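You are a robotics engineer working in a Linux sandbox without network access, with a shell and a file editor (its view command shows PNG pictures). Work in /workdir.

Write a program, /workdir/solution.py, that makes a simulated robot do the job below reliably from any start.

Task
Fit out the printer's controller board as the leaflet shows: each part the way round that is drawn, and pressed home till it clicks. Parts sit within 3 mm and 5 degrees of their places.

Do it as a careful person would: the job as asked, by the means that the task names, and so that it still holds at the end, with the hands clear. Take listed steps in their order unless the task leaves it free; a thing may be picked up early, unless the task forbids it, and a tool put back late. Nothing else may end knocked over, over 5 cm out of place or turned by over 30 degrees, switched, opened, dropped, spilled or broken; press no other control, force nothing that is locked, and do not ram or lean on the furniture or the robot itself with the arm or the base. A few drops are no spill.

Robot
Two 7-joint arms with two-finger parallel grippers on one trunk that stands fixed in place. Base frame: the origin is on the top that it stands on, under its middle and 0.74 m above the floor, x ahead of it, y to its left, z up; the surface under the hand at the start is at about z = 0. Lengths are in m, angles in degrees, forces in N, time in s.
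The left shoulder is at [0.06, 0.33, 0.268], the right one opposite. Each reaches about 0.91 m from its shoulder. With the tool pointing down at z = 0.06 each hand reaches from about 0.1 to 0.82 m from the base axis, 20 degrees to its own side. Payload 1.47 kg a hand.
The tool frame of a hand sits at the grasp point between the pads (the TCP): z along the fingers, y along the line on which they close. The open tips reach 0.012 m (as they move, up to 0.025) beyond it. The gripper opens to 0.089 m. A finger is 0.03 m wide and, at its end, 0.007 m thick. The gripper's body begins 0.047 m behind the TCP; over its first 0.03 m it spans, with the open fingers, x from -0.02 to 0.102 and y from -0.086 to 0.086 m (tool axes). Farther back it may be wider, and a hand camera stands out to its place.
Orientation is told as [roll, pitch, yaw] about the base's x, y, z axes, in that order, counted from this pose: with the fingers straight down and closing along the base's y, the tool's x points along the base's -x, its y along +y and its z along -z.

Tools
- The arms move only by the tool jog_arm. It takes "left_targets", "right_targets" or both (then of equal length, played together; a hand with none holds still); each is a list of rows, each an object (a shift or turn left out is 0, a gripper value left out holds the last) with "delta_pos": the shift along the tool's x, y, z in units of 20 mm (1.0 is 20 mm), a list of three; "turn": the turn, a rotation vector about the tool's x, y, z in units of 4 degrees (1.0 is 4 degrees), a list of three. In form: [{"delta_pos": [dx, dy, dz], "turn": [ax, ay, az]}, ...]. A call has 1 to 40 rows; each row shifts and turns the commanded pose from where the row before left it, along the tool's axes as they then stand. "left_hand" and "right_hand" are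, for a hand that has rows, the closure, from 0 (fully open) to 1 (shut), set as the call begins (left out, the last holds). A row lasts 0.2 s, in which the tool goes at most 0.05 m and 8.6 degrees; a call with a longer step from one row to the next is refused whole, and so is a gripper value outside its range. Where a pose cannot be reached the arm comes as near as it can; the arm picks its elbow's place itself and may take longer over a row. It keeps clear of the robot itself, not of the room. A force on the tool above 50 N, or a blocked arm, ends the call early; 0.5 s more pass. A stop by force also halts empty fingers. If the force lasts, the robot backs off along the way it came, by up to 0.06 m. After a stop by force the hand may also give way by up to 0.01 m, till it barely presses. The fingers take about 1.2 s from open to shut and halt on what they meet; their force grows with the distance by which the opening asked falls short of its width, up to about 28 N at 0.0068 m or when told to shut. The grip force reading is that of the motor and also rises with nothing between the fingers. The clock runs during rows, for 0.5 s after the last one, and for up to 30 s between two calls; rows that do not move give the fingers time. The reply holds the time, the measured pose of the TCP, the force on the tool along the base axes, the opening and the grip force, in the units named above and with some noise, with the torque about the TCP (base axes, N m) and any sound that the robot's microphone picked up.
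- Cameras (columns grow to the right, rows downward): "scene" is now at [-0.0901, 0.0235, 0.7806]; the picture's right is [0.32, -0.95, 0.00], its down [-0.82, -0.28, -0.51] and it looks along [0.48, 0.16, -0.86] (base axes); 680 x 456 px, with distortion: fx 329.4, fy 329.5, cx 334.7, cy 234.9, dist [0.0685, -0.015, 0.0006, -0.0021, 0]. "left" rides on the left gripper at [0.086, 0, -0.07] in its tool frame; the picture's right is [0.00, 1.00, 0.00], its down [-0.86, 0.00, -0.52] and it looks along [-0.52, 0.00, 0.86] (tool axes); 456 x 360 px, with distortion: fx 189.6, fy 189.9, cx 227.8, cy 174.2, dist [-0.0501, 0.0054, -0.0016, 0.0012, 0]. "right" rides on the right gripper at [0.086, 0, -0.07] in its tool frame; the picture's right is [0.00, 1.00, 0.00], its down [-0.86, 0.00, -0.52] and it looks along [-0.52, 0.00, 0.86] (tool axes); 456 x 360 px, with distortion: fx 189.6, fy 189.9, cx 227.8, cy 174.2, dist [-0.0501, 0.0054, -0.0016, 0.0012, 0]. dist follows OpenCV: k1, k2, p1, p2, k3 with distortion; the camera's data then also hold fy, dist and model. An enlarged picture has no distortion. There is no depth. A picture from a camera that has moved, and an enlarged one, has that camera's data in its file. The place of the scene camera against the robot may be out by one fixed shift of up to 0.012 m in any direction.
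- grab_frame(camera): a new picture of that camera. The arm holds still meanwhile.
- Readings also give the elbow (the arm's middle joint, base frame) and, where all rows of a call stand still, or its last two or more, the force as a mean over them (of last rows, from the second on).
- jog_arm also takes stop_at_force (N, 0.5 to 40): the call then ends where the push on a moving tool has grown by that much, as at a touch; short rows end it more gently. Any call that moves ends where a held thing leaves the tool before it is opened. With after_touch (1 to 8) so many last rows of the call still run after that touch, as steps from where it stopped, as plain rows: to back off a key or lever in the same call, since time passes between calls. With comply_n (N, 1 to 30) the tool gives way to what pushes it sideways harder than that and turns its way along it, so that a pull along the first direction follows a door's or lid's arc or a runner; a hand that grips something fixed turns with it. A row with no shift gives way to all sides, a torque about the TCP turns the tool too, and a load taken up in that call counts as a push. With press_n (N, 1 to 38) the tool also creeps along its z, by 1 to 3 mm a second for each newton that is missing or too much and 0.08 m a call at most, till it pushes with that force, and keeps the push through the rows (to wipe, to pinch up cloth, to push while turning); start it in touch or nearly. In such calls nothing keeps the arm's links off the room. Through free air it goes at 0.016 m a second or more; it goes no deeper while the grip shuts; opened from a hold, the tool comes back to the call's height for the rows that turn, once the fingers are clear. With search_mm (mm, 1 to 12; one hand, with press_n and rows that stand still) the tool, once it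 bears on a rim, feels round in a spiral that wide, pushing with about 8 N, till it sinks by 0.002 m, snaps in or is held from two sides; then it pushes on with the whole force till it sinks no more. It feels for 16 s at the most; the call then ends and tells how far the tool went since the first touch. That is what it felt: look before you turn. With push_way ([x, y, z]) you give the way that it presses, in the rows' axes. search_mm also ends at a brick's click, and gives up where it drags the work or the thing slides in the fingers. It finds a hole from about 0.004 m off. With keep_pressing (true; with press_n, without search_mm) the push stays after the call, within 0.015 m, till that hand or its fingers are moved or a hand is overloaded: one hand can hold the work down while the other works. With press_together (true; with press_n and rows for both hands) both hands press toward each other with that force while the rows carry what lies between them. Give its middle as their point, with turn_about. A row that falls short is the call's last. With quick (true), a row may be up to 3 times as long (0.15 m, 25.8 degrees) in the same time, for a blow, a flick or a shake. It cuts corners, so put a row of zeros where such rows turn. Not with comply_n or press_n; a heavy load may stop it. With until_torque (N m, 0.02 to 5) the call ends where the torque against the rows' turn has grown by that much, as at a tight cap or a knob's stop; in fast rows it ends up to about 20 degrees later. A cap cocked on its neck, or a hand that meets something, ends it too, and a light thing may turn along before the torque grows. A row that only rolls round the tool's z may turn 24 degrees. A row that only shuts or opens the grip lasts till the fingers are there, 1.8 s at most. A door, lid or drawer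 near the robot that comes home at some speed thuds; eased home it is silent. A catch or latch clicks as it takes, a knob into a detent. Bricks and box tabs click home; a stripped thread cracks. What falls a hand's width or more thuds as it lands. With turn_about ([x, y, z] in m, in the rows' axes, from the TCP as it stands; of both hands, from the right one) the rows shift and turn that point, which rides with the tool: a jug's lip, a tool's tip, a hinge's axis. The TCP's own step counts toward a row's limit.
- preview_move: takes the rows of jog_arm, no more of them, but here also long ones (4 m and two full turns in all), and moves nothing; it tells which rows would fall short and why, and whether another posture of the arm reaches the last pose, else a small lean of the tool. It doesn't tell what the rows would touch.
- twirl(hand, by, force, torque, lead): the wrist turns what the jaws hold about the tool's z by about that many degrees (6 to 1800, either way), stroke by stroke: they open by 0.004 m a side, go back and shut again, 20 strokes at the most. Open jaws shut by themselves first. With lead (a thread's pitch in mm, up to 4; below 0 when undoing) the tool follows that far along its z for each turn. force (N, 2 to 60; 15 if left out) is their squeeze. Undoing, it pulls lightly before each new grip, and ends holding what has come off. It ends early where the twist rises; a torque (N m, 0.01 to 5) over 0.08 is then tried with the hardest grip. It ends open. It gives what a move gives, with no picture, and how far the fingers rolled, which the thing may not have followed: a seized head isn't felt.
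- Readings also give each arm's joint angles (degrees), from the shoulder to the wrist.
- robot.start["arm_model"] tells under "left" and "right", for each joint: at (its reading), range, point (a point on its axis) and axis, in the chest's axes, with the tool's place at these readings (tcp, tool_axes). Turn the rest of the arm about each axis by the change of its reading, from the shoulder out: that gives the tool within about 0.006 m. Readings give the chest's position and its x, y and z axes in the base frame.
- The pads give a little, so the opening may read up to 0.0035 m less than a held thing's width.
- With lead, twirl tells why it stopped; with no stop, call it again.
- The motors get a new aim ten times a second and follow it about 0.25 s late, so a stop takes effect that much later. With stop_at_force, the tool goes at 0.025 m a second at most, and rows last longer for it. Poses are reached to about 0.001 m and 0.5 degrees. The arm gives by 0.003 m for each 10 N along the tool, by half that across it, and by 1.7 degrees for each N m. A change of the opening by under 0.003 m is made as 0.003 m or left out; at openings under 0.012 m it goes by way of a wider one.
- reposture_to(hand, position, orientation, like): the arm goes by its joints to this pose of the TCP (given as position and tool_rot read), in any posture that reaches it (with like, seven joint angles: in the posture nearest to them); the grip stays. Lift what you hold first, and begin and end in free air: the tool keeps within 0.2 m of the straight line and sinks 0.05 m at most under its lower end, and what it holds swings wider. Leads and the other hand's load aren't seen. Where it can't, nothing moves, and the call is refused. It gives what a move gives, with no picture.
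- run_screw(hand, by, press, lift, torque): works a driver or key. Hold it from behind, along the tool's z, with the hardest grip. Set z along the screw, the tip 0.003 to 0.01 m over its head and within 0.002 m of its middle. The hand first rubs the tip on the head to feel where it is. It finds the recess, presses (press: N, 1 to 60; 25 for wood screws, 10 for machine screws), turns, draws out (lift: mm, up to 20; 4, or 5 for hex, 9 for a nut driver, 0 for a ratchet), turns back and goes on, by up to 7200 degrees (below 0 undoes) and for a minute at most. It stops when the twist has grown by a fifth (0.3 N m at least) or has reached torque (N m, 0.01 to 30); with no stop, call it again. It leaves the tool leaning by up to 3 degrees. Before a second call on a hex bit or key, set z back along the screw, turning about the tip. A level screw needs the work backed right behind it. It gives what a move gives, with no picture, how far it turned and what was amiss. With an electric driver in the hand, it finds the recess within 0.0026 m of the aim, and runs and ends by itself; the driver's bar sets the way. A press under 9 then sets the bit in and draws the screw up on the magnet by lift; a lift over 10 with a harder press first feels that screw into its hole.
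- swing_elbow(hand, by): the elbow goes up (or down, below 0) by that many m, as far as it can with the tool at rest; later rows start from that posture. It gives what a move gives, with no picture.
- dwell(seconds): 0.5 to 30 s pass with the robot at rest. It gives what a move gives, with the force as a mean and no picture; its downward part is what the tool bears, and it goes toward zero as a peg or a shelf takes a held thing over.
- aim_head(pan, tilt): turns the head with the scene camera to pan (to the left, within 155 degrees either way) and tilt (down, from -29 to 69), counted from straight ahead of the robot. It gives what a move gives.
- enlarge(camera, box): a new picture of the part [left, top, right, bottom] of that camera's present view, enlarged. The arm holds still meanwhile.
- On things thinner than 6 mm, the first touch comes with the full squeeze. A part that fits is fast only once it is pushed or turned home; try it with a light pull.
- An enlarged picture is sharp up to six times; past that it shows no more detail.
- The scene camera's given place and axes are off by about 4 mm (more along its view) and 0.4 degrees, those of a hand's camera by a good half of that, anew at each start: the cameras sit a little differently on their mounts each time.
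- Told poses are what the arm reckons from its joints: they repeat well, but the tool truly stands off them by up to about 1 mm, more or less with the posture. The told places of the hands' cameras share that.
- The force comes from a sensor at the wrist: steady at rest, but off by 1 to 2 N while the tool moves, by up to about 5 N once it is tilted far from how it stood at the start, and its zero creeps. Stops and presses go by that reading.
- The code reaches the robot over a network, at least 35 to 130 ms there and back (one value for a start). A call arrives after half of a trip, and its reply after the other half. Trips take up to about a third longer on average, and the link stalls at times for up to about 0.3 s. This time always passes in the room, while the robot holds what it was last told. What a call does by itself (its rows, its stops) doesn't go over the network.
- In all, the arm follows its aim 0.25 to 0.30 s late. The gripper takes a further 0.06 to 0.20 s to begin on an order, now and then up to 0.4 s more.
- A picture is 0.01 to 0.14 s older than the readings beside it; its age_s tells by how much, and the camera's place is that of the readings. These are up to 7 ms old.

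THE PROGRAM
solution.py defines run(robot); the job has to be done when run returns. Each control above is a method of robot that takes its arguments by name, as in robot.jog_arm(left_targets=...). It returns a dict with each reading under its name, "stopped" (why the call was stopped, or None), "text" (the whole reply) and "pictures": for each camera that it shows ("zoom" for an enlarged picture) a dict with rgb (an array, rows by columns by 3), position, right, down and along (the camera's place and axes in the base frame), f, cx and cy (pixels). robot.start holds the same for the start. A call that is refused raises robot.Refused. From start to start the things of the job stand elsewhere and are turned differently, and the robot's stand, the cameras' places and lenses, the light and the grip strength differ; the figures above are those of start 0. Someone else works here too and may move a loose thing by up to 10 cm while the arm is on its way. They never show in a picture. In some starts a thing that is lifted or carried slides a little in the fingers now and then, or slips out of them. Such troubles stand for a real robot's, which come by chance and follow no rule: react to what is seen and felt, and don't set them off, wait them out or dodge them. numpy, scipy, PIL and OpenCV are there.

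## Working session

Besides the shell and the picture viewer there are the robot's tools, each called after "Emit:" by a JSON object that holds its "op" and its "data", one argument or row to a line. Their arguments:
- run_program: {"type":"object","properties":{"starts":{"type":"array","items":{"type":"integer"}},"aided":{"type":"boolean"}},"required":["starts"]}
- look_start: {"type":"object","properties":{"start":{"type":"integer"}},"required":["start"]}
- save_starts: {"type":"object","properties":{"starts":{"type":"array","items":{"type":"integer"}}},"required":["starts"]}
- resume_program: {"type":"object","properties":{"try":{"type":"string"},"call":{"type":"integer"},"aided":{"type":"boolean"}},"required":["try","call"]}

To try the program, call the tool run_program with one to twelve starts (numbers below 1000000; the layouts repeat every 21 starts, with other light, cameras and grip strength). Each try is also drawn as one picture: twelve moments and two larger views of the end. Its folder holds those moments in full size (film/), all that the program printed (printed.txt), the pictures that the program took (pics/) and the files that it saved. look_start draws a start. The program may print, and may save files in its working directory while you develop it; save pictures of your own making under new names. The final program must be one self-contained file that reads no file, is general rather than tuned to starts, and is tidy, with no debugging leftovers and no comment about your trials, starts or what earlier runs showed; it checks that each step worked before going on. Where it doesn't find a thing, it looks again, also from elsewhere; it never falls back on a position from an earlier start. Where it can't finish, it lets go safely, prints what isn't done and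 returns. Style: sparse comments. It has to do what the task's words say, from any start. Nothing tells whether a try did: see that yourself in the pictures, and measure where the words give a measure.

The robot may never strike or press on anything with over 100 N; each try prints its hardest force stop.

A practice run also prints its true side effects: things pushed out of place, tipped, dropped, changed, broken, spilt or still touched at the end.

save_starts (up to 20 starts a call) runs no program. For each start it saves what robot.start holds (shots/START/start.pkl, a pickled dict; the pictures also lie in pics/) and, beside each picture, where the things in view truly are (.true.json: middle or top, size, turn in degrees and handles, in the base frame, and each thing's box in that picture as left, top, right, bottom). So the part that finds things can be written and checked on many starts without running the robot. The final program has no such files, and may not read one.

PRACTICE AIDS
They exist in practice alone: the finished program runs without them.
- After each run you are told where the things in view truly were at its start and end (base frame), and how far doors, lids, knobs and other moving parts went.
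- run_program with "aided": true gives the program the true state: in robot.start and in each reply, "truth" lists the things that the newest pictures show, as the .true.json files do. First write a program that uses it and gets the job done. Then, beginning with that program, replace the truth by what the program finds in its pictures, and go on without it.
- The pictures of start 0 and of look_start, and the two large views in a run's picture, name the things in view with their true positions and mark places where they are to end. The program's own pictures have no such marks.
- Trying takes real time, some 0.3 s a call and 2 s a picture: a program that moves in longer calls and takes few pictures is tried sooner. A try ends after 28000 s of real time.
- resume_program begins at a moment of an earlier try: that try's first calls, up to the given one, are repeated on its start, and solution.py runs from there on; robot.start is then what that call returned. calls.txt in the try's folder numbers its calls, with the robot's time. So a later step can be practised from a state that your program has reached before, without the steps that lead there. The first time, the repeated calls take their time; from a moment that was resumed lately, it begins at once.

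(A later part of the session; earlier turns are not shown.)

```bash
cd /workdir && cat src/a_head.py src/c_shapes.py src/d_things.py
```

```text
"""Fits out the printer's controller board as its leaflet shows."""
import collections
import functools
import itertools

import cv2
import numpy as np
from scipy.spatial.transform import Rotation

MM = 0.001
X, Y, Z = np.eye(3)


# ---------------------------------------------------------------- geometry

def rot(axis, deg):
    """Rotation (or a stack of them) about the x, y or z axis, given as 0, 1 or 2."""
    a = np.radians(deg)
    c, s = np.cos(a), np.sin(a)
    i, j = (axis + 1) % 3, (axis + 2) % 3
    R = np.zeros(np.shape(a) + (3, 3))
    R[..., axis, axis] = 1
    R[..., i, i], R[..., j, j], R[..., i, j], R[..., j, i] = c, c, -s, s
    return R


def pose(R=np.eye(3), p=(0, 0, 0)):
    T = np.zeros(np.broadcast_shapes(np.shape(R)[:-2], np.shape(p)[:-1]) + (4, 4))
    T[..., :3, :3], T[..., :3, 3], T[..., 3, 3] = R, p, 1
    return T


def inv(T):
    Rt = np.swapaxes(T[..., :3, :3], -1, -2)
    return pose(Rt, -(Rt @ T[..., :3, 3:])[..., 0])


def apply(T, pts):
    return np.asarray(pts) @ np.swapaxes(T[..., :3, :3], -1, -2) + (T[..., None, :3, 3] if T.ndim > 2 else T[:3, 3])


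def shifted(T, d):
    return pose(T[..., :3, :3], T[..., :3, 3] + d)


def flat(x, y, yaw, z=0.0):
    return pose(rot(2, yaw), np.stack(np.broadcast_arrays(x, y, z), -1))


def norm(v):
    return np.sqrt(np.einsum('...i,...i', v, v))


def unit(v):
    return v / (norm(v)[..., None] + 1e-12)


def angle(Ta, Tb):
    c = ((Ta[..., :3, :3] * Tb[..., :3, :3]).sum((-1, -2)) - 1) / 2
    return np.degrees(np.arccos(np.clip(c, -1, 1)))


def gap(Ta, Tb):
    return norm(Ta[..., :3, 3] - Tb[..., :3, 3])


def heading(T):
    return np.degrees(np.arctan2(T[1, 0], T[0, 0]))


def wrap(deg):
    return (deg + 180) % 360 - 180


def between(Ta, Tb, f):
    turn = Rotation.from_matrix(Ta[:3, :3].T @ Tb[:3, :3]).as_rotvec()
    f = np.asarray(f, float)[:, None]
    return pose(Ta[:3, :3] @ Rotation.from_rotvec(f * turn).as_matrix(), Ta[:3, 3] + f * (Tb[:3, 3] - Ta[:3, 3]))


def grid(*axes):
    return np.stack(np.meshgrid(*axes, indexing='ij'), -1).reshape(-1, len(axes))


def corners(lo, hi):
    return grid(*np.transpose([lo, hi]))




# ---------------------------------------------------------------- shapes (given in mm)

HUES = {'blue': (210, 28), 'green': (138, 28), 'orange': (23, 13), 'yellow': (50, 14), 'red': (2, 14),
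        'purple': (265, 28), 'gold': (42, 16)}
COLOURS = list(HUES) + ['black', 'white', 'metal', 'ivory', 'lacquer']


def span(v):
    return v if isinstance(v, tuple) else (-v / 2, v / 2)


def box(colour, x, y, z, at=(0, 0), bevel=0.0):
    """A box; each extent is a centred size or (low, high). One without thickness is a marking."""
    lo, hi = np.sort([span(x), span(y), span(z)]).T + np.array([*at, 0.0])
    return colour, lo * MM, hi * MM, np.broadcast_to(bevel, 3) * MM


def disc(colour, width, z, at=(0, 0)):
    return box(colour, width, width, z, at)[:3] + (None,)


def spaced(lo, hi, step):
    n = max(1, int(round((hi - lo) / step)))
    return lo + (np.arange(n) + 0.5) * (hi - lo) / n


def box_samples(lo, hi, bevel, step):
    """Edge points (place, direction, the two normals, bevel, smooth) and surface points (place, normal, area)."""
    E, edges, faces = np.eye(3), [], []
    thin = np.flatnonzero(hi == lo)
    for a, b, c in ((0, 1, 2), (1, 2, 0), (2, 0, 1)):
        for s, t in itertools.product((-1, 1), repeat=2):
            n, m = s * E[b], t * E[c]
            if len(thin):
                facing = E[thin[0]] * np.sign(lo[thin[0]])
                if facing @ (n + m) <= 0:
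                    continue
            base, corner = (lo + hi) / 2 + (n + m) * ((hi - lo) / 2 - bevel[a]), max(bevel[b], bevel[c])
            if hi[a] - lo[a] > step / 2:
                for u in spaced(lo[a] + corner, hi[a] - corner, step):
                    edges.append([*np.where(E[a], u, base), *E[a], *(facing if len(thin) else n),
                                  *(facing if len(thin) else m), bevel[a], 0])
        us, vs = (spaced(lo[i], hi[i], max(1.5 * step, (hi - lo)[i] / 14)) for i in (b, c))
        area = (hi - lo)[b] * (hi - lo)[c] / len(us) / len(vs)
        for s, w in ((-1, lo[a]), (1, hi[a])):
            if area and not (len(thin) and s * w < 0):
                faces += [[*(w * E[a] + u * E[b] + v * E[c]), *(s * E[a]), area] for u in us for v in vs]
    return edges, faces


def disc_samples(lo, hi, step):
    r, mid, edges, faces = (hi - lo)[0] / 2, (lo + hi) / 2 * (1, 1, 0), [], []
    n = max(10, int(2 * np.pi * r / step))
    tall, up = hi[2] > lo[2], np.sign(hi[2])
    heights = spaced(lo[2], hi[2], 1.5 * step)
    for R in rot(2, np.arange(n) * 360 / n):
        out, rim = R[:, 0], mid + r * R[:, 0]
        edges.append([*(rim + hi[2] * Z), *R[:, 1], *(out if tall else up * Z), *(up * Z), 0, 0])
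        if tall:
            edges.append([*(rim + lo[2] * Z), *R[:, 1], *out, *-Z, 0, 0])
            edges += [[*(mid + h * Z), *Z, *(rot(2, 180 / n) @ out), *(rot(2, -180 / n) @ out), r, 1] for h in heights]
            faces += [[*(rim + h * Z), *out, 2 * np.pi * r * (hi - lo)[2] / n / len(heights)] for h in heights]
    spots = grid(*[spaced(-r, r, min(1.5 * step, r))] * 2, [0])
    spots = spots[norm(spots) < r]
    for s, h in ((up, hi[2]), (-1, lo[2]))[:1 + tall]:
        faces += [[*(mid + p + h * Z), *(s * Z), np.pi * r * r / len(spots)] for p in spots]
    return edges, faces


class Shape:
    """A thing as boxes and discs, with points along its edges and over its surface."""

    def __init__(self, step, *solids):
        self.step = step * MM
        edges, faces, bounds = [], [], []
        for i, (colour, lo, hi, bevel) in enumerate(solids):
            e, f = disc_samples(lo, hi, self.step) if bevel is None else box_samples(lo, hi, bevel, self.step)
            edges += [row + [i] for row in e]
            faces += [row + [COLOURS.index(colour), i] for row in f]
            trim = (hi - lo) * (0.07, 0.07, 0) if bevel is None else 0.3 * np.maximum(np.roll(bevel, 1), np.roll(bevel, 2))
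            bounds.append((lo + trim, hi - trim + 1e-9))
        self.edges, self.faces, self.bounds = np.array(edges), np.array(faces), np.array(bounds)
        self.lo, self.hi = np.min([s[1] for s in solids], 0), np.max([s[2] for s in solids], 0)
        self.middle, self.radius = (self.lo + self.hi) / 2, norm(self.hi - self.lo) / 2
        self.rough = Shape(self.radius / 14 / MM, *solids) if self.radius > 20 * self.step else self

    def hides(self, pts, eye, own=None):
        """Which points (own axes) lie behind one of the solids, seen from the eye."""
        near, far = np.float32(0), np.float32(1)
        for p, ray, (lo, hi) in zip(np.float32(pts.T)[..., None], np.float32(eye - pts + 1e-12).T[..., None], np.float32(self.bounds.T)):
            a, b = (lo - p) / ray, (hi - p) / ray
            near, far = np.maximum(near, np.minimum(a, b)), np.minimum(far, np.maximum(a, b))
        hit = near <= far
        if own is not None:
            hit[np.arange(len(pts)), own.astype(int)] = False
        return hit.any(1)

    def outline(self, eye):
        """The edge points that the eye sees, and their directions."""
        e = self.edges
        view = unit(eye - e[:, :3])
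        a, b = (e[:, 6:9] * view).sum(1), (e[:, 9:12] * view).sum(1)
        keep = np.where(e[:, 13] > 0, a * b < 0, np.maximum(a, b) > 0.05)
        e, view, rim = e[keep], view[keep], (a * b < 0)[keep]
        out, side = unit(e[:, 6:9] + e[:, 9:12]), unit(np.cross(e[:, 3:6], view))
        pts = e[:, :3] + e[:, 12:13] * np.where(rim[:, None], side * np.sign((side * out).sum(1))[:, None], out)
        keep = ~self.hides(pts + 3e-5 * out, eye, e[:, 14])
        return pts[keep], e[keep, 3:6]

    def surface(self, eye):
        """The surface points that the eye sees, their apparent areas and colours."""
        f = self.faces
        facing = (f[:, 3:6] * unit(eye - f[:, :3])).sum(1)
        f, facing = f[facing > 0.05], facing[facing > 0.05]
        keep = ~self.hides(f[:, :3] + 1e-5 * f[:, 3:6], eye, f[:, 8])
        return f[keep, :3], (f[:, 6] * facing)[keep], f[keep, 7].astype(int)


# ---------------------------------------------------------------- the things of the job

def headers(gauge):
    pins = [box('gold', 0.9, 0.9, (0, 6.3), (x, (i - 3.5) * 2.54)) for x in (-gauge, gauge) for i in range(8)]
    return pins + [box('black', 2.5, 20.3, (6.3, 8.6), (x, 0)) for x in (-gauge, gauge)]


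def driver(*heat_sink):
    return Shape(1.3, *headers(6.35), box('purple', 15.2, 20.4, (8.6, 10.2)), disc('metal', 4.3, (10.2, 11.9), (0, -7)),
                 *[box('blue', x, (-3.1, 9.9), z) for x, z in heat_sink])


def radio():
    return [*headers(7.6), box('red', 17.9, (-16.1, 11.9), (8.6, 10.2)), box('metal', 14.6, (-4.6, 10.3), (10.2, 15.2))]


def card(*contacts):
    label = [box(colour, 19, (-1.07, -1.07), z) for colour, z in (('white', (13.2, 24.1)), ('orange', (24.1, 29.4)))]
    return [box('black', 24, 2.1, (0, 32)), *label, *[box('gold', x, (1.07, 1.07), (0.7, 6)) for x in contacts]]


def terminal(colour, poles):
    width = 5.08 * poles
    levers = [box('metal', 3, 2.6, (21.4, 22.2), (x, y)) for x in spaced(-width / 2, width / 2, 5.08) for y in (-4.4, 4.4)]
    return [box(colour, width - 1.3, 8, (0, 7.5), bevel=(0.6, 0.6, 0)), box(colour, width + 0.9, 14, (7.5, 21.4), bevel=0.6), *levers]


def socket(colour, at, size, top, mouth, slots=(0,)):
    return [box(colour, *size, (PCB, top), at)] + [box('black', *mouth, (top + 0.02,) * 2, (at[0] + x, at[1])) for x in slots]


def board():
    solids = [box('metal', 210, 122.5, (0, 30.9)), box('metal', 221, 133, (30.9, 33.4), bevel=(0, 0, 6)),
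              box('lacquer', 212.4, 126.2, (PCB - 1.6, PCB)), box('black', 15.6, 15.6, (PCB, 43.7), (-4, -5)),
              box('metal', 9.4, 3.9, (PCB, 43.6), (14.3, -8.7))]
    for x in range(-56, 57, 28):
        solids += socket('black', (x, 35), (19.4, 24.3), 50.5, (2.7, 20.5), (-6.35, 6.35))
        solids.append(disc('metal', 6.3, (PCB, 48), (x, 55)))
    solids += socket('black', (62, -5), (21.9, 24.3), 50.5, (2.7, 20.5), (-7.6, 7.6))
    solids += socket('metal', (-66, -5), (29.7, 7.9), 54.3, (25.6, 3.5))
    solids += socket('orange', (-76, -43), (35.2, 13.8), 51.1, (29.8, 8.9))
    for x in (-36, -5):
        solids += socket('green', (x, -43), (19.65, 13.8), 51.1, (15.1, 8.9))
    for x in (24, 50):
        solids += socket('black', (x, -43), (8.1, 20.9), 50.5, (2.7, 16.4))
    solids += socket('black', (82, -43), (16.8, 17.7), 50.5, (2.7, 13.9), (-5, 5))
    return solids + [disc('black', 5.7, (PCB, 86.5), (x, 35)) for x in (-88, 88)]


def bridge():
    solids = [box('orange', 198, 46, (0, 7.5), bevel=(0, 0, 7))]
    for side in (-1, 1):
        solids += [box('black', 39.7, 39.7, (7.5, 17.7), (42 * side, 0), (0, 0, 2.6)),
                   disc('yellow', 14, (17.75, 17.75), (42 * side, 0)), disc('black', 37.5, (-0.02, -0.02), (42 * side, 0)),
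                   *[disc('black', 6.6, (z, z), (88 * side, 0)) for z in (-0.02, 7.52)]]
    return solids


def leaflet():
    drawings = [(-137, 215, 75, 38), (2, 213, 75, 36), (138, 213, 75, 36), (-140, 124, 75, 36), (-14, 126, 105, 46),
                (140, 120, 70, 32), (-135, 34, 62, 28), (0, 42, 85, 36), (135, 30, 115, 42)]
    cells = [box('white', 135, 87.5, (2.05, 2.05), (x, y)) for x, y in ((-135.5, 49.5), (135.5, 49.5), (0, 137), (-135.5, 224.5), (135.5, 224.5))]
    return [box('white', 426, (0, 300), (0, 2)), box('orange', 112, 22, (2.1, 2.1), (135, 63)), *cells,
            *[box('green', w, h, (2.1, 2.1), (x, y)) for x, y, w, h in drawings]]


def holder():
    return [box('white', 144, 44, (0, 9.6)), *[box('black', 1.3, 15, (9.62, 9.62), (x, 0)) for x in (-55, -5.5)]]


def resting(shape, up, lean=0.0, lift=0.0):
    """The pose in which that axis of the shape points up and its middle is over the origin."""
    R = {'z': np.eye(3), '-z': rot(0, 180), 'x': rot(1, -90 + lean), '-x': rot(1, 90 - lean),
         'y': rot(0, 90 - lean), '-y': rot(0, -90 + lean)}[up]
    low = min((corners(lo, hi) @ R[2]).min() for lo, hi in shape.bounds)
    return pose(R, -R @ shape.middle * (1, 1, 0) + (lift * MM - low) * Z)


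class Kind:
    """A kind of thing. turns: in how many turns about its z it looks alike; ups: the axes that may point up as it lies,
    with a semicolon before the unusual ones. For the parts, in mm: seats: their places on the board, home and rim: the
    height of their foot when home and when it first touches, beside: a shift from the seat at which the foot lands on
    the rim, tops: how far up the part the finger tips may stay to fit it, waist: how far up a second hand may hold it.
    detail is the shape for close pictures, bulk the one for finding it among others.
    """

    def __init__(self, name, shape, colour, turns, ups, lean=0.0, seats=(), home=0.0, rim=0.0, beside=(0, 0), tops=(),
                 waist=0.0):
        self.name, self.colour, self.turns = name, colour, turns
        self.shape = self.detail = self.bulk = shape
        self.usual, self.rests = ([resting(shape, up, lean * ('x' in up)) for up in some.split()]
                                  for some in (ups.split(';')[0], ups.replace(';', '')))
        sides = [resting(shape, up) for up in ('z', 'x', 'y', '-z', '-x', '-y')[:{1: 6, 2: 4}.get(turns, 2)]]
        self.sides = [side for side in sides if apply(side, shape.middle)[2] < 0.03]
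        self.seats = [pose(p=np.array([x, y, home]) * MM) for x, y in seats]
        self.count, self.large = max(1, len(seats)), shape.radius > 0.05
        self.travel, self.beside = (rim - home) * MM, np.array([*beside, 0]) * MM
        self.tops, self.waist = np.array(tops) * MM, waist * MM
        self.alike = flat(0, 0, np.arange(turns) * 360 / turns)

    def rest_like(self, T):
        """The resting pose whose tilt is nearest to that of T."""
        return min((rest @ alike for rest in self.rests for alike in self.alike), key=lambda rest: norm(rest[2, :3] - T[2, :3]))


PCB = 41.4
DECK = PCB * MM
DRIVER = Kind('driver', driver((13.9, (10.2, 23))), 'blue', 1, 'x -x; z y -y -z', -3, [(x, 35) for x in range(-56, 57, 28)],
              44.3, 50.5, (2.8, 0), [13.8], 10.8)
DRIVER.detail = driver((13.9, (10.2, 11.8)), *[((x - 0.55, x + 0.55), (11.8, 23)) for x in np.linspace(-6.4, 6.4, 6)])
RADIO = Kind('radio', Shape(1.3, *radio()), 'red', 1, 'z; x -x -z -y', -17, [(62, -5)], 44.3, 50.5, (2.8, 0), [8, 11], 9)
RADIO.bulk = Shape(1.3, *radio()[16:])
CARD = Kind('card', Shape(1.5, *card(*[(x - 0.85, x + 0.85) for x in spaced(-10.2, 10.2, 2.55)])), 'black', 1, 'y -y', 0,
            [(-66, -5)], 42, 54.3, (0, -2.9), [19], 15)
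CARD.bulk = Shape(1.5, *card(19.6))
NARROW = Kind('narrow terminal', Shape(1.3, *terminal('green', 3)), 'green', 2, 'y; z x -z', 0, [(-36, -43), (-5, -43)],
              43.1, 51.1, (0, -4.5), [14.5], 12)
WIDE = Kind('wide terminal', Shape(1.5, *terminal('orange', 6)), 'orange', 2, 'y; z x -z', 0, [(-76, -43)],
            43.1, 51.1, (0, -4.5), [14.5], 12)
FUSE = Kind('fuse', Shape(1.1, box('blue', 4, 18.5, (6.4, 16.3)), box('blue', 5.3, 19.1, (16.3, 18.6)),
                          *[box('metal', 0.8, 5.2, (0, 6.4), (0, y)) for y in (-4.6, 4.6)]),
            'blue', 2, 'x; y -z', 4, [(24, -43), (50, -43)], 44.1, 50.5, (-2.7, 0), [14.3, 15.1], 12.1)
RELAY = Kind('relay', Shape(1.5, box('yellow', 15.3, 23, (6.8, 31), bevel=1), *[box('metal', 0.8, 12, (0, 6.8), (x, 0)) for x in (-5, 5)]),
             'yellow', 2, 'x; z y -z', 0, [(82, -43)], 43.7, 50.5, (2.5, 0), [19], 15.5)
PILLAR = Kind('pillar', Shape(1.2, disc('ivory', 15, (0, 36)), disc('white', 15, (36.02, 36.02)), disc('black', 6.5, (36.05, 36.05))),
              'white', 12, 'z; x', 0, [(-88, 35), (88, 35)], 41.7, 88, (0, 5.4), [23], 19)
BRIDGE = Kind('fan bridge', Shape(3.0, *bridge()), 'orange', 2, 'z; -z y', 0, [(0, 35)], 77.7, 88, (0, 7), [2.2])
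BOARD = Kind('board', Shape(2.5, *board()), 'green', 1, 'z')
HOLDER = Kind('holder', Shape(3.0, *holder(), box('black', 24, 2.1, (9.6, 36), (46.5, 0))), 'white', 1, 'z')
BARE_HOLDER = Shape(3.0, *holder())
LEAFLET = Kind('leaflet', Shape(16.0, *leaflet()), 'white', 1, 'z')
LEAFLET.usual = LEAFLET.rests = [pose(rot(0, 60), (0, -0.075, 0.002))]
STEPS = [DRIVER, RADIO, CARD, NARROW, WIDE, RELAY, FUSE, PILLAR, BRIDGE]
CARD_SLOT = pose(p=(0.0465, 0, 0.004))
LEDGES = {BOARD: (DECK, 0.051, 0.067), HOLDER: (0.0096,), BRIDGE: (0.0177,)}


class Thing:
    """One thing at the pose T. It moves with its base, if it has one.

    A vague one has only been seen from afar; a proven one has been seen closely or held. level is the height of the plane
    on which it lies flat, None if it doesn't. misses counts the vain attempts at it.
    """

    def __init__(self, kind, T, base=None, vague=False, level=0.0):
        self.kind, self.shape = kind, BARE_HOLDER if kind is HOLDER else kind.shape
        self.base, self.vague, self.proven, self.level, self.misses = base, vague, False, level, 0
        self.T = T

    @property
    def T(self):
        return self.base.T @ self.own if self.base else self.own

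    @T.setter
    def T(self, T):
        self.own = inv(self.base.T) @ T if self.base else T

    def rebase(self, base):
        self.base, self.T = base, self.T

    @property
    def middle(self):
        return apply(self.T, self.shape.middle)

    @property
    def lies_flat(self):
        return self.level is not None and not self.base

    @property
    def astray(self):
        return self.level != 0

    def flattened(self, level):
        """The nearest pose in which it rests on the plane at that height."""
        rest = self.kind.rest_like(self.T)
        M = self.T[:3, :3] @ rest[:3, :3].T
        return flat(*self.middle[:2], np.degrees(np.arctan2(M[1, 0] - M[0, 1], M[0, 0] + M[1, 1])), level) @ rest

    def settle(self):
        if self.lies_flat:
            self.T = self.flattened(self.level)


def tip_reach(width):
    """How far the finger tips stand beyond the TCP at this opening."""
    return np.sqrt(0.0549 ** 2 - ((width - 0.0176) / 2) ** 2) - 0.0296


@functools.lru_cache(64)
def fingers(width):
    tip, half, solids = tip_reach(width) / MM, width / MM / 2, []
    for s in (-1, 1):
        solids += [box('black', 29.1, (s * half, s * (half + 1.83)), (tip - 37.6, tip - 0.6), bevel=(0, 2.8, 0)),
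                   box('black', 32.1, (s * (half + 1.83), s * (half + 6.83)), (tip - 38.6, tip), bevel=(0, 3.3, 0)),
                   box('black', 17.4, (s * (half + 6.83), s * (half + 13.5)), (tip - 38.6, tip - 9.4), bevel=(0, 4, 0))]
    return Shape(1.2, *solids)
```

```bash
cd /workdir && cat src/e_vision.py
```

```text
# ---------------------------------------------------------------- vision

def ramp(v, lo, hi):
    return np.clip((v - lo) / (hi - lo), 0, 1)


def tints_of(rgb):
    """How much each pixel speaks for each colour, from -1 to 1."""
    rgb = rgb.astype(np.float32)
    top, low = (functools.reduce(pick, cv2.split(rgb)) for pick in (np.maximum, np.minimum))
    plain = rgb[(top - low < 0.2 * top) & (top > 60)]
    grey = np.median(plain, 0) if len(plain) > 0.15 * top.size else np.full(3, 130, np.float32)
    rgb = rgb * (grey.mean() / grey)
    hue, sat, top = cv2.split(cv2.cvtColor(rgb, cv2.COLOR_RGB2HSV))
    vivid, light = ramp(sat * top / (top + 25), 0.08, 0.28), top / grey.mean()
    glare = ramp(light, 1.05, 1.15) * ramp(top, 190, 240) * (1 - vivid)
    out = [2 * vivid * ramp(180 - np.abs(np.abs(hue - h) - 180), 1.5 * w, 0.7 * w) - 1 + 0.9 * glare for h, w in HUES.values()]
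    out.append(2 * ramp(top / max(grey.mean(), 130), 0.75, 0.45) * ramp(sat * top, 45, 22) - 1)
    bright = min(1.25, 250 / grey.mean())
    out.append((1 - vivid) * (ramp(light, 1.02, max(bright, 1.1)) + 0.9) - 0.9 - 0.8 * ramp(light, 0.6, 0.35))
    out.append(0.6 * ramp(np.abs(np.log(light + 1e-3)), 0.12, 0.4) * (1 - vivid) - 0.8 * vivid)
    out.append(out[-1] - 1.2 * ramp(light, 0.55, 0.35))
    out.append(1.3 * ramp(sat, 0.04, 0.14) * ramp(np.abs(hue - 125), 60, 40) - 0.3 + 0.3 * glare)
    return np.array(out, np.float32)


class Picture:
    """A pinhole picture, with the things that may block the view in it."""

    def __init__(self, rgb, f, centre, T, blockers, balls):
        self.rgb, self.f, self.centre, self.T = rgb, f, np.array(centre, float), T
        self.blockers, self.balls = blockers, balls
        self.eye, self.size, self.cues = T[:3, 3], np.array(rgb.shape[1::-1]), None

    def of(self, *things):
        """The picture as a view of these things, which then do not count as blocking it."""
        others = {key: blocker for key, blocker in self.blockers.items() if key not in things}
        return Picture(self.rgb, self.f, self.centre, self.T, others, self.balls)

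    def project(self, pts):
        c = (pts - self.eye) @ self.T[:3, :3]
        return c[..., :2] / np.maximum(c[..., 2:], 1e-3) * self.f + self.centre

    def ground(self, uv, z=0.0):
        ray = np.concatenate([(uv - self.centre) / self.f, np.ones_like(uv[..., :1])], -1) @ self.T[:3, :3].T
        return self.eye + ray * (z - self.eye[2]) / np.minimum(ray[..., 2:], -1e-3)

    def pixel(self, point):
        """The size of a pixel at that point."""
        return max((point - self.eye) @ self.T[:3, 2], 0.02) / self.f

    def framed(self, pts, border=1):
        uv = self.project(pts)
        return ((uv > border) & (uv < self.size - 1 - border)).all(-1)

    def shows(self, pts, border=1):
        keep = self.framed(pts, border)
        if len(self.balls):
            to, way = self.balls[:, :3] - self.eye, unit(pts - self.eye)
            along = np.clip(way @ to.T, 0, norm(pts - self.eye)[:, None])
            keep &= ((to ** 2).sum(1) - 2 * along * (way @ to.T) + along ** 2 > self.balls[:, 3] ** 2).all(1)
        for shape, T in self.blockers.values():
            local = apply(inv(T), np.vstack([pts[keep], self.eye]))
            keep[keep] = ~shape.hides(local[:-1], local[-1])
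        return keep

    def window(self, point, reach, pixel):
        """The surroundings of a point, at no finer a scale than the given pixel size."""
        half = 1.25 * reach / self.pixel(point) + 4
        lo = np.clip(self.project(point) - half, 0, self.size - 8).astype(int)
        hi = np.clip(self.project(point) + half, lo + 8, self.size).astype(int)
        k = min(1.0, self.pixel(point) / pixel)
        k = max(k, 6 / (hi - lo).min())
        rgb = cv2.resize(self.rgb[lo[1]:hi[1], lo[0]:hi[0]], None, fx=k, fy=k, interpolation=cv2.INTER_AREA)
        ray = unit(point - self.eye)

        def off_line(p):
            return norm(p - self.eye - ray * np.clip((p - self.eye) @ ray, 0, norm(point - self.eye))[..., None])

        near = {key: (shape, T) for key, (shape, T) in self.blockers.items()
                if off_line(apply(T, shape.middle)) < shape.radius + reach}
        balls = self.balls[off_line(self.balls[:, :3]) < self.balls[:, 3] + reach]
        return Picture(rgb, self.f * k, (self.centre - lo + 0.5) * k - 0.5, self.T, near, balls)

    def evidence(self):
        """The colour maps, then maps of the edges that run in each of eight directions."""
        if self.cues is None:
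            soft = cv2.GaussianBlur(self.rgb.astype(np.float32), (0, 0), 0.6)
            gx, gy = cv2.Sobel(soft, -1, 1, 0) / 8, cv2.Sobel(soft, -1, 0, 1) / 8
            level = 0.035 * cv2.blur(soft.max(2), (5, 5)) + 2.5
            edges = []
            for a in np.arange(8) * np.pi / 8:
                across, along = norm(gx * np.cos(a) + gy * np.sin(a)), norm(gy * np.cos(a) - gx * np.sin(a))
                g = np.maximum(across - along, 0) / level
                edges.append(g * g / (1 + g * g))
            edges = [e - 0.7 * cv2.blur(e, (9, 9)) - 0.08 for e in edges]
            self.cues = np.pad(np.concatenate([tints_of(self.rgb), np.array(edges, np.float32)]), ((0, 0), (1, 1), (1, 1)))
        return self.cues

    def blank(self, level):
        """Wipes the evidence wherever the view of the plane at that height is blocked."""
        cells = np.maximum(self.size // 3, 1)
        uv = (grid(np.arange(cells[1]), np.arange(cells[0]))[:, ::-1] + 0.5) * self.size / cells - 0.5
        clear = np.float32(self.shows(self.ground(uv, level), -1)).reshape(cells[::-1])
        self.evidence()[:, 1:-1, 1:-1] *= cv2.resize(clear, self.rgb.shape[1::-1])

    def outline(self, shape, T):
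        """The visible edge points of a shape, where they fall in the picture, and the normals there."""
        pts, way = shape.outline(apply(inv(T), self.eye))
        pts, way = apply(T, pts), way @ T[:3, :3].T
        uv = self.project(pts)
        run = (self.project(pts + way * 1e-4) - uv) / 1e-4 * self.pixel(apply(T, shape.middle))
        return pts, uv, unit(run)[:, ::-1] * (1, -1), np.minimum(norm(run), 1)


def samples(pic, shape, T):
    """Points of the shape that face the camera, the map of evidence that each is read from, and their weights."""
    pts, _, normal, length = pic.outline(shape, T)
    spots, area, colour = shape.surface(apply(inv(T), pic.eye))
    way = np.round(np.arctan2(normal[:, 1], normal[:, 0]) / np.pi * 8).astype(int) % 8 + len(COLOURS)
    weight = np.r_[length * shape.step / shape.radius / 6, area / shape.radius ** 2 / 1.5]
    return np.vstack([pts, apply(T, spots)]), np.r_[way, colour], weight


def read(pic, pts, layer, shifts=np.zeros((1, 3))):
    R = pic.T[:3, :3].astype(np.float32)
    c = (np.float32(pts - pic.eye) @ R).T[:, None] + (np.float32(shifts) @ R).T[:, :, None]
    u, v = (np.clip(c[i] / np.maximum(c[2], 1e-3) * pic.f + (pic.centre[i] + 1.5), 0, pic.size[i] + 1).astype(np.int32)
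            for i in (0, 1))
    cues = pic.evidence()
    return cues.take((np.int32(layer) * cues.shape[1] + v) * cues.shape[2] + u)


def rate(pic, shape, T):
    """How well the picture bears out the shape at T, and how much of it is in view."""
    pts, layer, weight = samples(pic, shape, T)
    clear = pic.shows(pts)
    return read(pic, pts[clear], layer[clear])[0] @ weight[clear], weight[clear].sum() / (weight.sum() + 1e-9)


def slide(pic, shape, T, shifts):
    """The best rating of the shape among the shifts, and the pose; a few points sift out the hopeless ones first."""
    pts, layer, weight = samples(pic, shape, T)
    for count, keep in ((40, len(shifts) // 5), (160, 30)):
        if len(shifts) > 150:
            few = np.searchsorted(np.cumsum(weight), spaced(0, weight.sum(), weight.sum() / count))
            shifts = shifts[np.argpartition(-read(pic, pts[few], layer[few], shifts).sum(1), keep)[:keep]]
    marks = read(pic, pts, layer, shifts) @ weight
    return marks.max(), shifted(T, shifts[marks.argmax()])


def fit(views, T, spread, slack, prior=None):
    """Pulls a shape's edges onto those in the pictures, from up to slack away; views are (picture, shape).

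    spread is a 6 x n basis of the likely errors of the prior pose: shifts and turns about the shape's middle.
    Returns the pose and the share of the visible edges that were found in the last view.
    """
    prior = T if prior is None else prior
    pivot, found = views[0][1].middle, 0.0
    for shrink in (1, 1, 0.7, 0.5, 0.35, 0.25, 0.25):
        mid = apply(T, pivot)
        rows, misses, weights = [], [], []
        for pic, shape in views:
            pts, uv, normal, length = pic.outline(shape, T)
            keep, found = pic.shows(pts) & (length > 0.3), 0.0
            if keep.sum() < 8:
                continue
            pts, uv, normal = pts[keep], uv[keep], normal[keep]
            depth = (pts - pic.eye) @ pic.T[:3, 2]
            width = max(slack * shrink / pic.pixel(mid), 1.0)
            miss, trust = nearest_edges(pic, uv, normal, width)
            pull = np.c_[normal, -((uv - pic.centre) * normal).sum(1) / pic.f] @ pic.T[:3, :3].T
            rows.append(np.c_[pull, np.cross(pts - mid, pull)] @ spread)
            misses.append(miss * depth / pic.f)
            noise = np.hypot(0.25 * MM, 0.8 * pic.pixel(mid)) * max(1, len(pts) / 40) ** 0.5
            weights.append(trust / (1 + (miss / width * 1.5) ** 2) ** 2 / noise ** 2)
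            found = np.mean((trust > 0.3) & (np.abs(miss) < max(1.0, 0.3 * MM / pic.pixel(mid))))
        if not rows:
            break
        J, miss, w = np.vstack(rows), np.concatenate(misses), np.concatenate(weights)
        off = np.r_[mid - apply(prior, pivot), Rotation.from_matrix(T[:3, :3] @ prior[:3, :3].T).as_rotvec()]
        step = spread @ np.linalg.solve((J.T * w) @ J + np.eye(J.shape[1]), (J.T * w) @ miss - np.linalg.pinv(spread) @ off)
        R = Rotation.from_rotvec(step[3:]).as_matrix()
        T = pose(R, mid + step[:3] - R @ mid) @ T
    return T, found


def nearest_edges(pic, uv, normal, width):
    """For each point, how far along its normal the likeliest edge lies (pixels), and how clear that is."""
    t = np.arange(-np.ceil(2 * width) - 2, np.ceil(2 * width) + 2.1, 0.5)
    strip = 0
    for aside in (-1, 0, 1):
        at = np.float32((uv + aside * normal[:, ::-1] * (1, -1))[:, None] + t[:, None] * normal[:, None])
        strip = strip + cv2.remap(pic.rgb, at, None, cv2.INTER_LINEAR, borderMode=cv2.BORDER_REPLICATE) / np.float32(3)
    g = norm(strip[:, 3:] - strip[:, :-3]) / (0.06 * (strip[:, 3:] + strip[:, :-3]).max(2) + 6)
    t = (t[3:] + t[:-3])[1:-1] / 2
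    before, peak, after = g[:, :-2], g[:, 1:-1], g[:, 2:]
    clear = peak ** 2 / (1 + peak ** 2) * (peak >= before) * (peak > after)
    pick = np.arange(len(uv)), np.argmax(clear * peak ** 0.3 * np.exp(-0.5 * (t / width) ** 2), 1)
    fine = 0.25 * (after - before)[pick] / np.maximum((2 * peak - before - after)[pick], 1e-6)
    return t[pick[1]] + np.clip(fine, -0.25, 0.25), clear[pick]


def doubt(shift, turn, R=np.eye(3)):
    """A basis for fit: likely shifts (mm) along and turns (degrees) about the axes R."""
    S = np.kron(np.eye(2), R) * np.r_[np.multiply(shift, MM), np.radians(turn)]
    return S[:, norm(S.T) > 0]


def shortlist(pic, shape, guesses, shifts, keep, step=0.0):
    """The best few distinct poses among the guesses and their shifts, which are a step apart."""
    mid = apply(guesses[0], shape.middle)
    view = pic.window(mid, shape.radius + norm(shifts).max(), 0.75 * max(step, shape.step))
    view.blank(mid[2])
    best = []
    for _, T in sorted((slide(view, shape, T, shifts) for T in guesses), key=lambda t: -t[0]):
        if len(best) < keep and all(angle(T, S) > 15 or gap(T, S) > shape.radius / 2 for S in best):
            best.append(T)
    return best


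def refine(pic, shape, T, spread):
    """The pose fitted to the picture: (rating, pose, share seen)."""
    view = pic.window(apply(T, shape.middle), shape.radius + 3 * shape.step, 0.3 * shape.step)
    T = fit([(view, shape)], T, spread, shape.step)[0]
    mark, seen = rate(view, shape, T)
    return mark, T, seen


def likeness(pic, kind, T):
    """How well the picture bears out both the outline and the colours of a part at T: about 0.3 if it is there, else near 0."""
    shape = kind.bulk
    view = pic.window(apply(T, shape.middle), shape.radius + 3 * shape.step, 0.3 * shape.step)
    pts, layer, weight = samples(view, shape, T)
    clear, edge, marks = weight * view.shows(pts), layer >= len(COLOURS), read(view, pts, layer)[0]
    edges, colours, chief = (marks[some] @ clear[some] / (clear[some].sum() + 1e-9)
                             for some in (edge, ~edge, np.isin(layer, [COLOURS.index(name) for name in (kind.colour, 'ivory')])))
    return max(edges, 0) * ramp(colours + chief, -1.4, 1.2) * ramp(clear.sum() / weight.sum(), 0.2, 0.8)


def swung(T, shape, turns):
    """The pose turned about the shape's middle by rotation vectors (degrees)."""
    mid = apply(T, shape.middle)
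    return pose(Rotation.from_rotvec(turns, degrees=True).as_matrix(), mid) @ shifted(T, -mid)


def spun(T, shape, yaws):
    return swung(T, shape, np.outer(yaws, Z))


def stitch(pics):
    """One picture from tiles that were taken from one place."""
    f = min(p.f for p in pics)
    lo = np.min([-p.centre * f / p.f for p in pics], 0)
    hi = np.max([(p.size - 1 - p.centre) * f / p.f for p in pics], 0)
    rgb = np.zeros((*(hi - lo).astype(int)[::-1], 3), np.uint8)
    rgb[:] = np.median(pics[len(pics) // 2].rgb, (0, 1))
    for p in pics:
        k = f / p.f
        cv2.warpAffine(p.rgb, np.c_[k * np.eye(2), -k * p.centre - lo], rgb.shape[1::-1], rgb, borderMode=cv2.BORDER_TRANSPARENT)
    return Picture(rgb, f, -lo, pics[0].T, pics[0].blockers, pics[0].balls)


def disc_of_shifts(radius, step):
    n = max(0, np.ceil(radius / step))
    shifts = grid(*[np.arange(-n, n + 1) * step] * 2, [0])
    return shifts[norm(shifts) < max(radius, 0) + 0.7 * step]


def turned(kind, at, rests, step):
    """All the ways in which a thing may lie at a place, told apart to about that step."""
    turn = 360 / kind.turns if all(rest[2, 2] > 0.9 for rest in rests) else 360
    yaws = np.linspace(0, turn, int(turn / np.degrees(1.8 * step / kind.shape.radius)) + 1, endpoint=False)
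    return np.concatenate([flat(at[0], at[1], yaws, at[2]) @ rest for rest in rests])


def locate(pic, kind, at, radius, rests, keep=4):
    """Searches the table around a place for a thing of this kind: (rating, pose, share seen)."""
    shape = kind.shape
    step = max(0.9 * shape.rough.step, 1.2 * pic.pixel(at))
    starts = shortlist(pic, shape.rough, turned(kind, at, rests, step), disc_of_shifts(radius, step), keep)
    if shape.rough is not shape:
        near = disc_of_shifts(1.2 * step, 0.9 * shape.step)
        starts = [shortlist(pic, shape, spun(T, shape, (-5, -2.5, 0, 2.5, 5)), near, 1)[0] for T in starts]
    spread = doubt((5, 5, 0.5 + pic.pixel(at) / MM), (0.5, 0.5, 10))
    return max((refine(pic, shape, T, spread) for T in starts), key=lambda t: t[0])


def sweep(pic, kind, at, radius):
    """Searches a wide stretch of the table for one of the large things: (rating, pose, share seen)."""
    rough = kind.shape.rough
    shifts = grid(*[spaced(-0.17, 0.17, rough.step)] * 2, [0])
    tiles = [p for p in disc_of_shifts(radius - 0.15, 0.33) + at if pic.framed(p, -0.2 / pic.pixel(p))]
    found = [T for p in tiles for T in shortlist(pic, rough, turned(kind, p, kind.usual, rough.step), shifts, 2)]
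    found.sort(key=lambda T: -refine(pic, rough, T, doubt((5, 5, 2), (0, 0, 10)))[0])
    return max((locate(pic, kind, apply(T, rough.middle) * (1, 1, 0), 0.06, kind.usual, 2) for T in found[:3]),
               key=lambda t: t[0], default=(0, None, 0))


def comb(pic, kind, at, half, keep):
    """The likeliest poses of a part that lies on any of its sides in a square around a place."""
    step = max(kind.bulk.rough.step, min(0.0022, half / 10))
    shifts = grid(*[spaced(-half, half, step)] * 2, [0])
    return shortlist(pic, kind.bulk.rough, turned(kind, at, kind.sides, 1.3 * step), shifts, keep, step)


def tumble(pic, shape, starts):
    """Tips, turns and shifts rough poses, ever more finely, to where they match the picture best."""
    for form, by in ((shape.rough, 22), (shape.rough, 13), (shape.rough, 7), (shape, 3))[:3 + (shape.rough is not shape)]:
        step, range_ = max(form.step, 0.0016), norm(apply(starts[0], shape.middle) - pic.eye)
        nearer = np.arange(-1, 2) * step * range_ / shape.radius if shape.rough is not shape else [0]
        shifts = grid(*[np.arange(-3, 4) * 0.7 * step] * 2, nearer) @ pic.T[:3, :3].T
        guesses = np.concatenate([swung(T, shape, by * grid(*[(0, -1, 1)] * 3)) for T in starts])
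        starts = shortlist(pic, form, guesses, shifts, len(starts), step)
    return [refine(pic, shape, T, doubt((3, 3, 3), (8, 8, 8)))[1] for T in starts]


def gauge(pics, kind, at):
    """The pose of a part that lies anyhow near a place, from two views: (likeness, pose)."""
    shape, finds = kind.bulk, []
    for pic, other in (pics, pics[::-1]):
        for T in tumble(pic, shape, comb(pic, kind, at, 0.012 + shape.radius / 3, 8)):
            mid = apply(T, shape.middle)
            depths = np.arange(-0.035, 0.035, 0.001)[:, None] * unit(mid - pic.eye)
            T = slide(other.window(mid, shape.radius + 0.025, 0.75 * shape.step), shape, T, depths)[1]
            views = [(one.window(apply(T, shape.middle), shape.radius + 0.005, 0.25 * shape.step), shape) for one in pics]
            for slack in (1.1, 0.5):
                T = fit(views, T, doubt((3, 3, 3), (8, 8, 8)), slack * shape.step)[0]
            finds.append((np.mean([likeness(one, kind, T) for one in pics]), T))
    return max(finds, key=lambda find: find[0])


def hints(pic, kind, at, radius):
    """Places on the table, near the given one, where the picture has the colour of this part; the best first."""
    size = np.prod(np.sort(kind.shape.hi - kind.shape.lo)[1:]) ** 0.5
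    cell = size / 12
    side = np.arange(-radius - size, radius + size, cell)
    cells = (grid(side, side, [0.036 if kind.colour == 'white' else 0.008]) + at).reshape(len(side), len(side), 3)
    small = pic.window(at, 2 * (radius + size), cell)
    plan = cv2.remap(small.rgb, np.float32(small.project(cells)), None, cv2.INTER_LINEAR, borderMode=cv2.BORDER_REPLICATE)
    tints = ramp(tints_of(plan), -0.1, 1) if kind.colour != 'white' else tints_of(plan) / 2 + 0.5
    if kind.colour == 'white':
        light = np.log(plan.max(2) + np.float32(10))
        speck = cv2.morphologyEx(light, cv2.MORPH_CLOSE, cv2.getStructuringElement(cv2.MORPH_ELLIPSE, (7, 7))) - light
        strength = cv2.GaussianBlur(speck, (0, 0), 1) - 2 * cv2.blur(speck, (25, 25))
    else:
        tint = tints[COLOURS.index(kind.colour)]
        strength = cv2.GaussianBlur(tint, (0, 0), 3) - cv2.GaussianBlur(tint, (0, 0), 12)
    strength *= ramp(cv2.blur(1 - tints[:len(HUES) + 1].max(0), (37, 37)), 0.25, 0.6)
    top = (strength == cv2.dilate(strength, np.ones((9, 9)))) & (strength > 0.03)
    places = cells[top][np.argsort(-strength[top])]
    places = places[pic.shows(places) & (norm((places - at)[:, :2]) < radius + cell)]
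    return places * (1, 1, 0) + at[2] * Z
```

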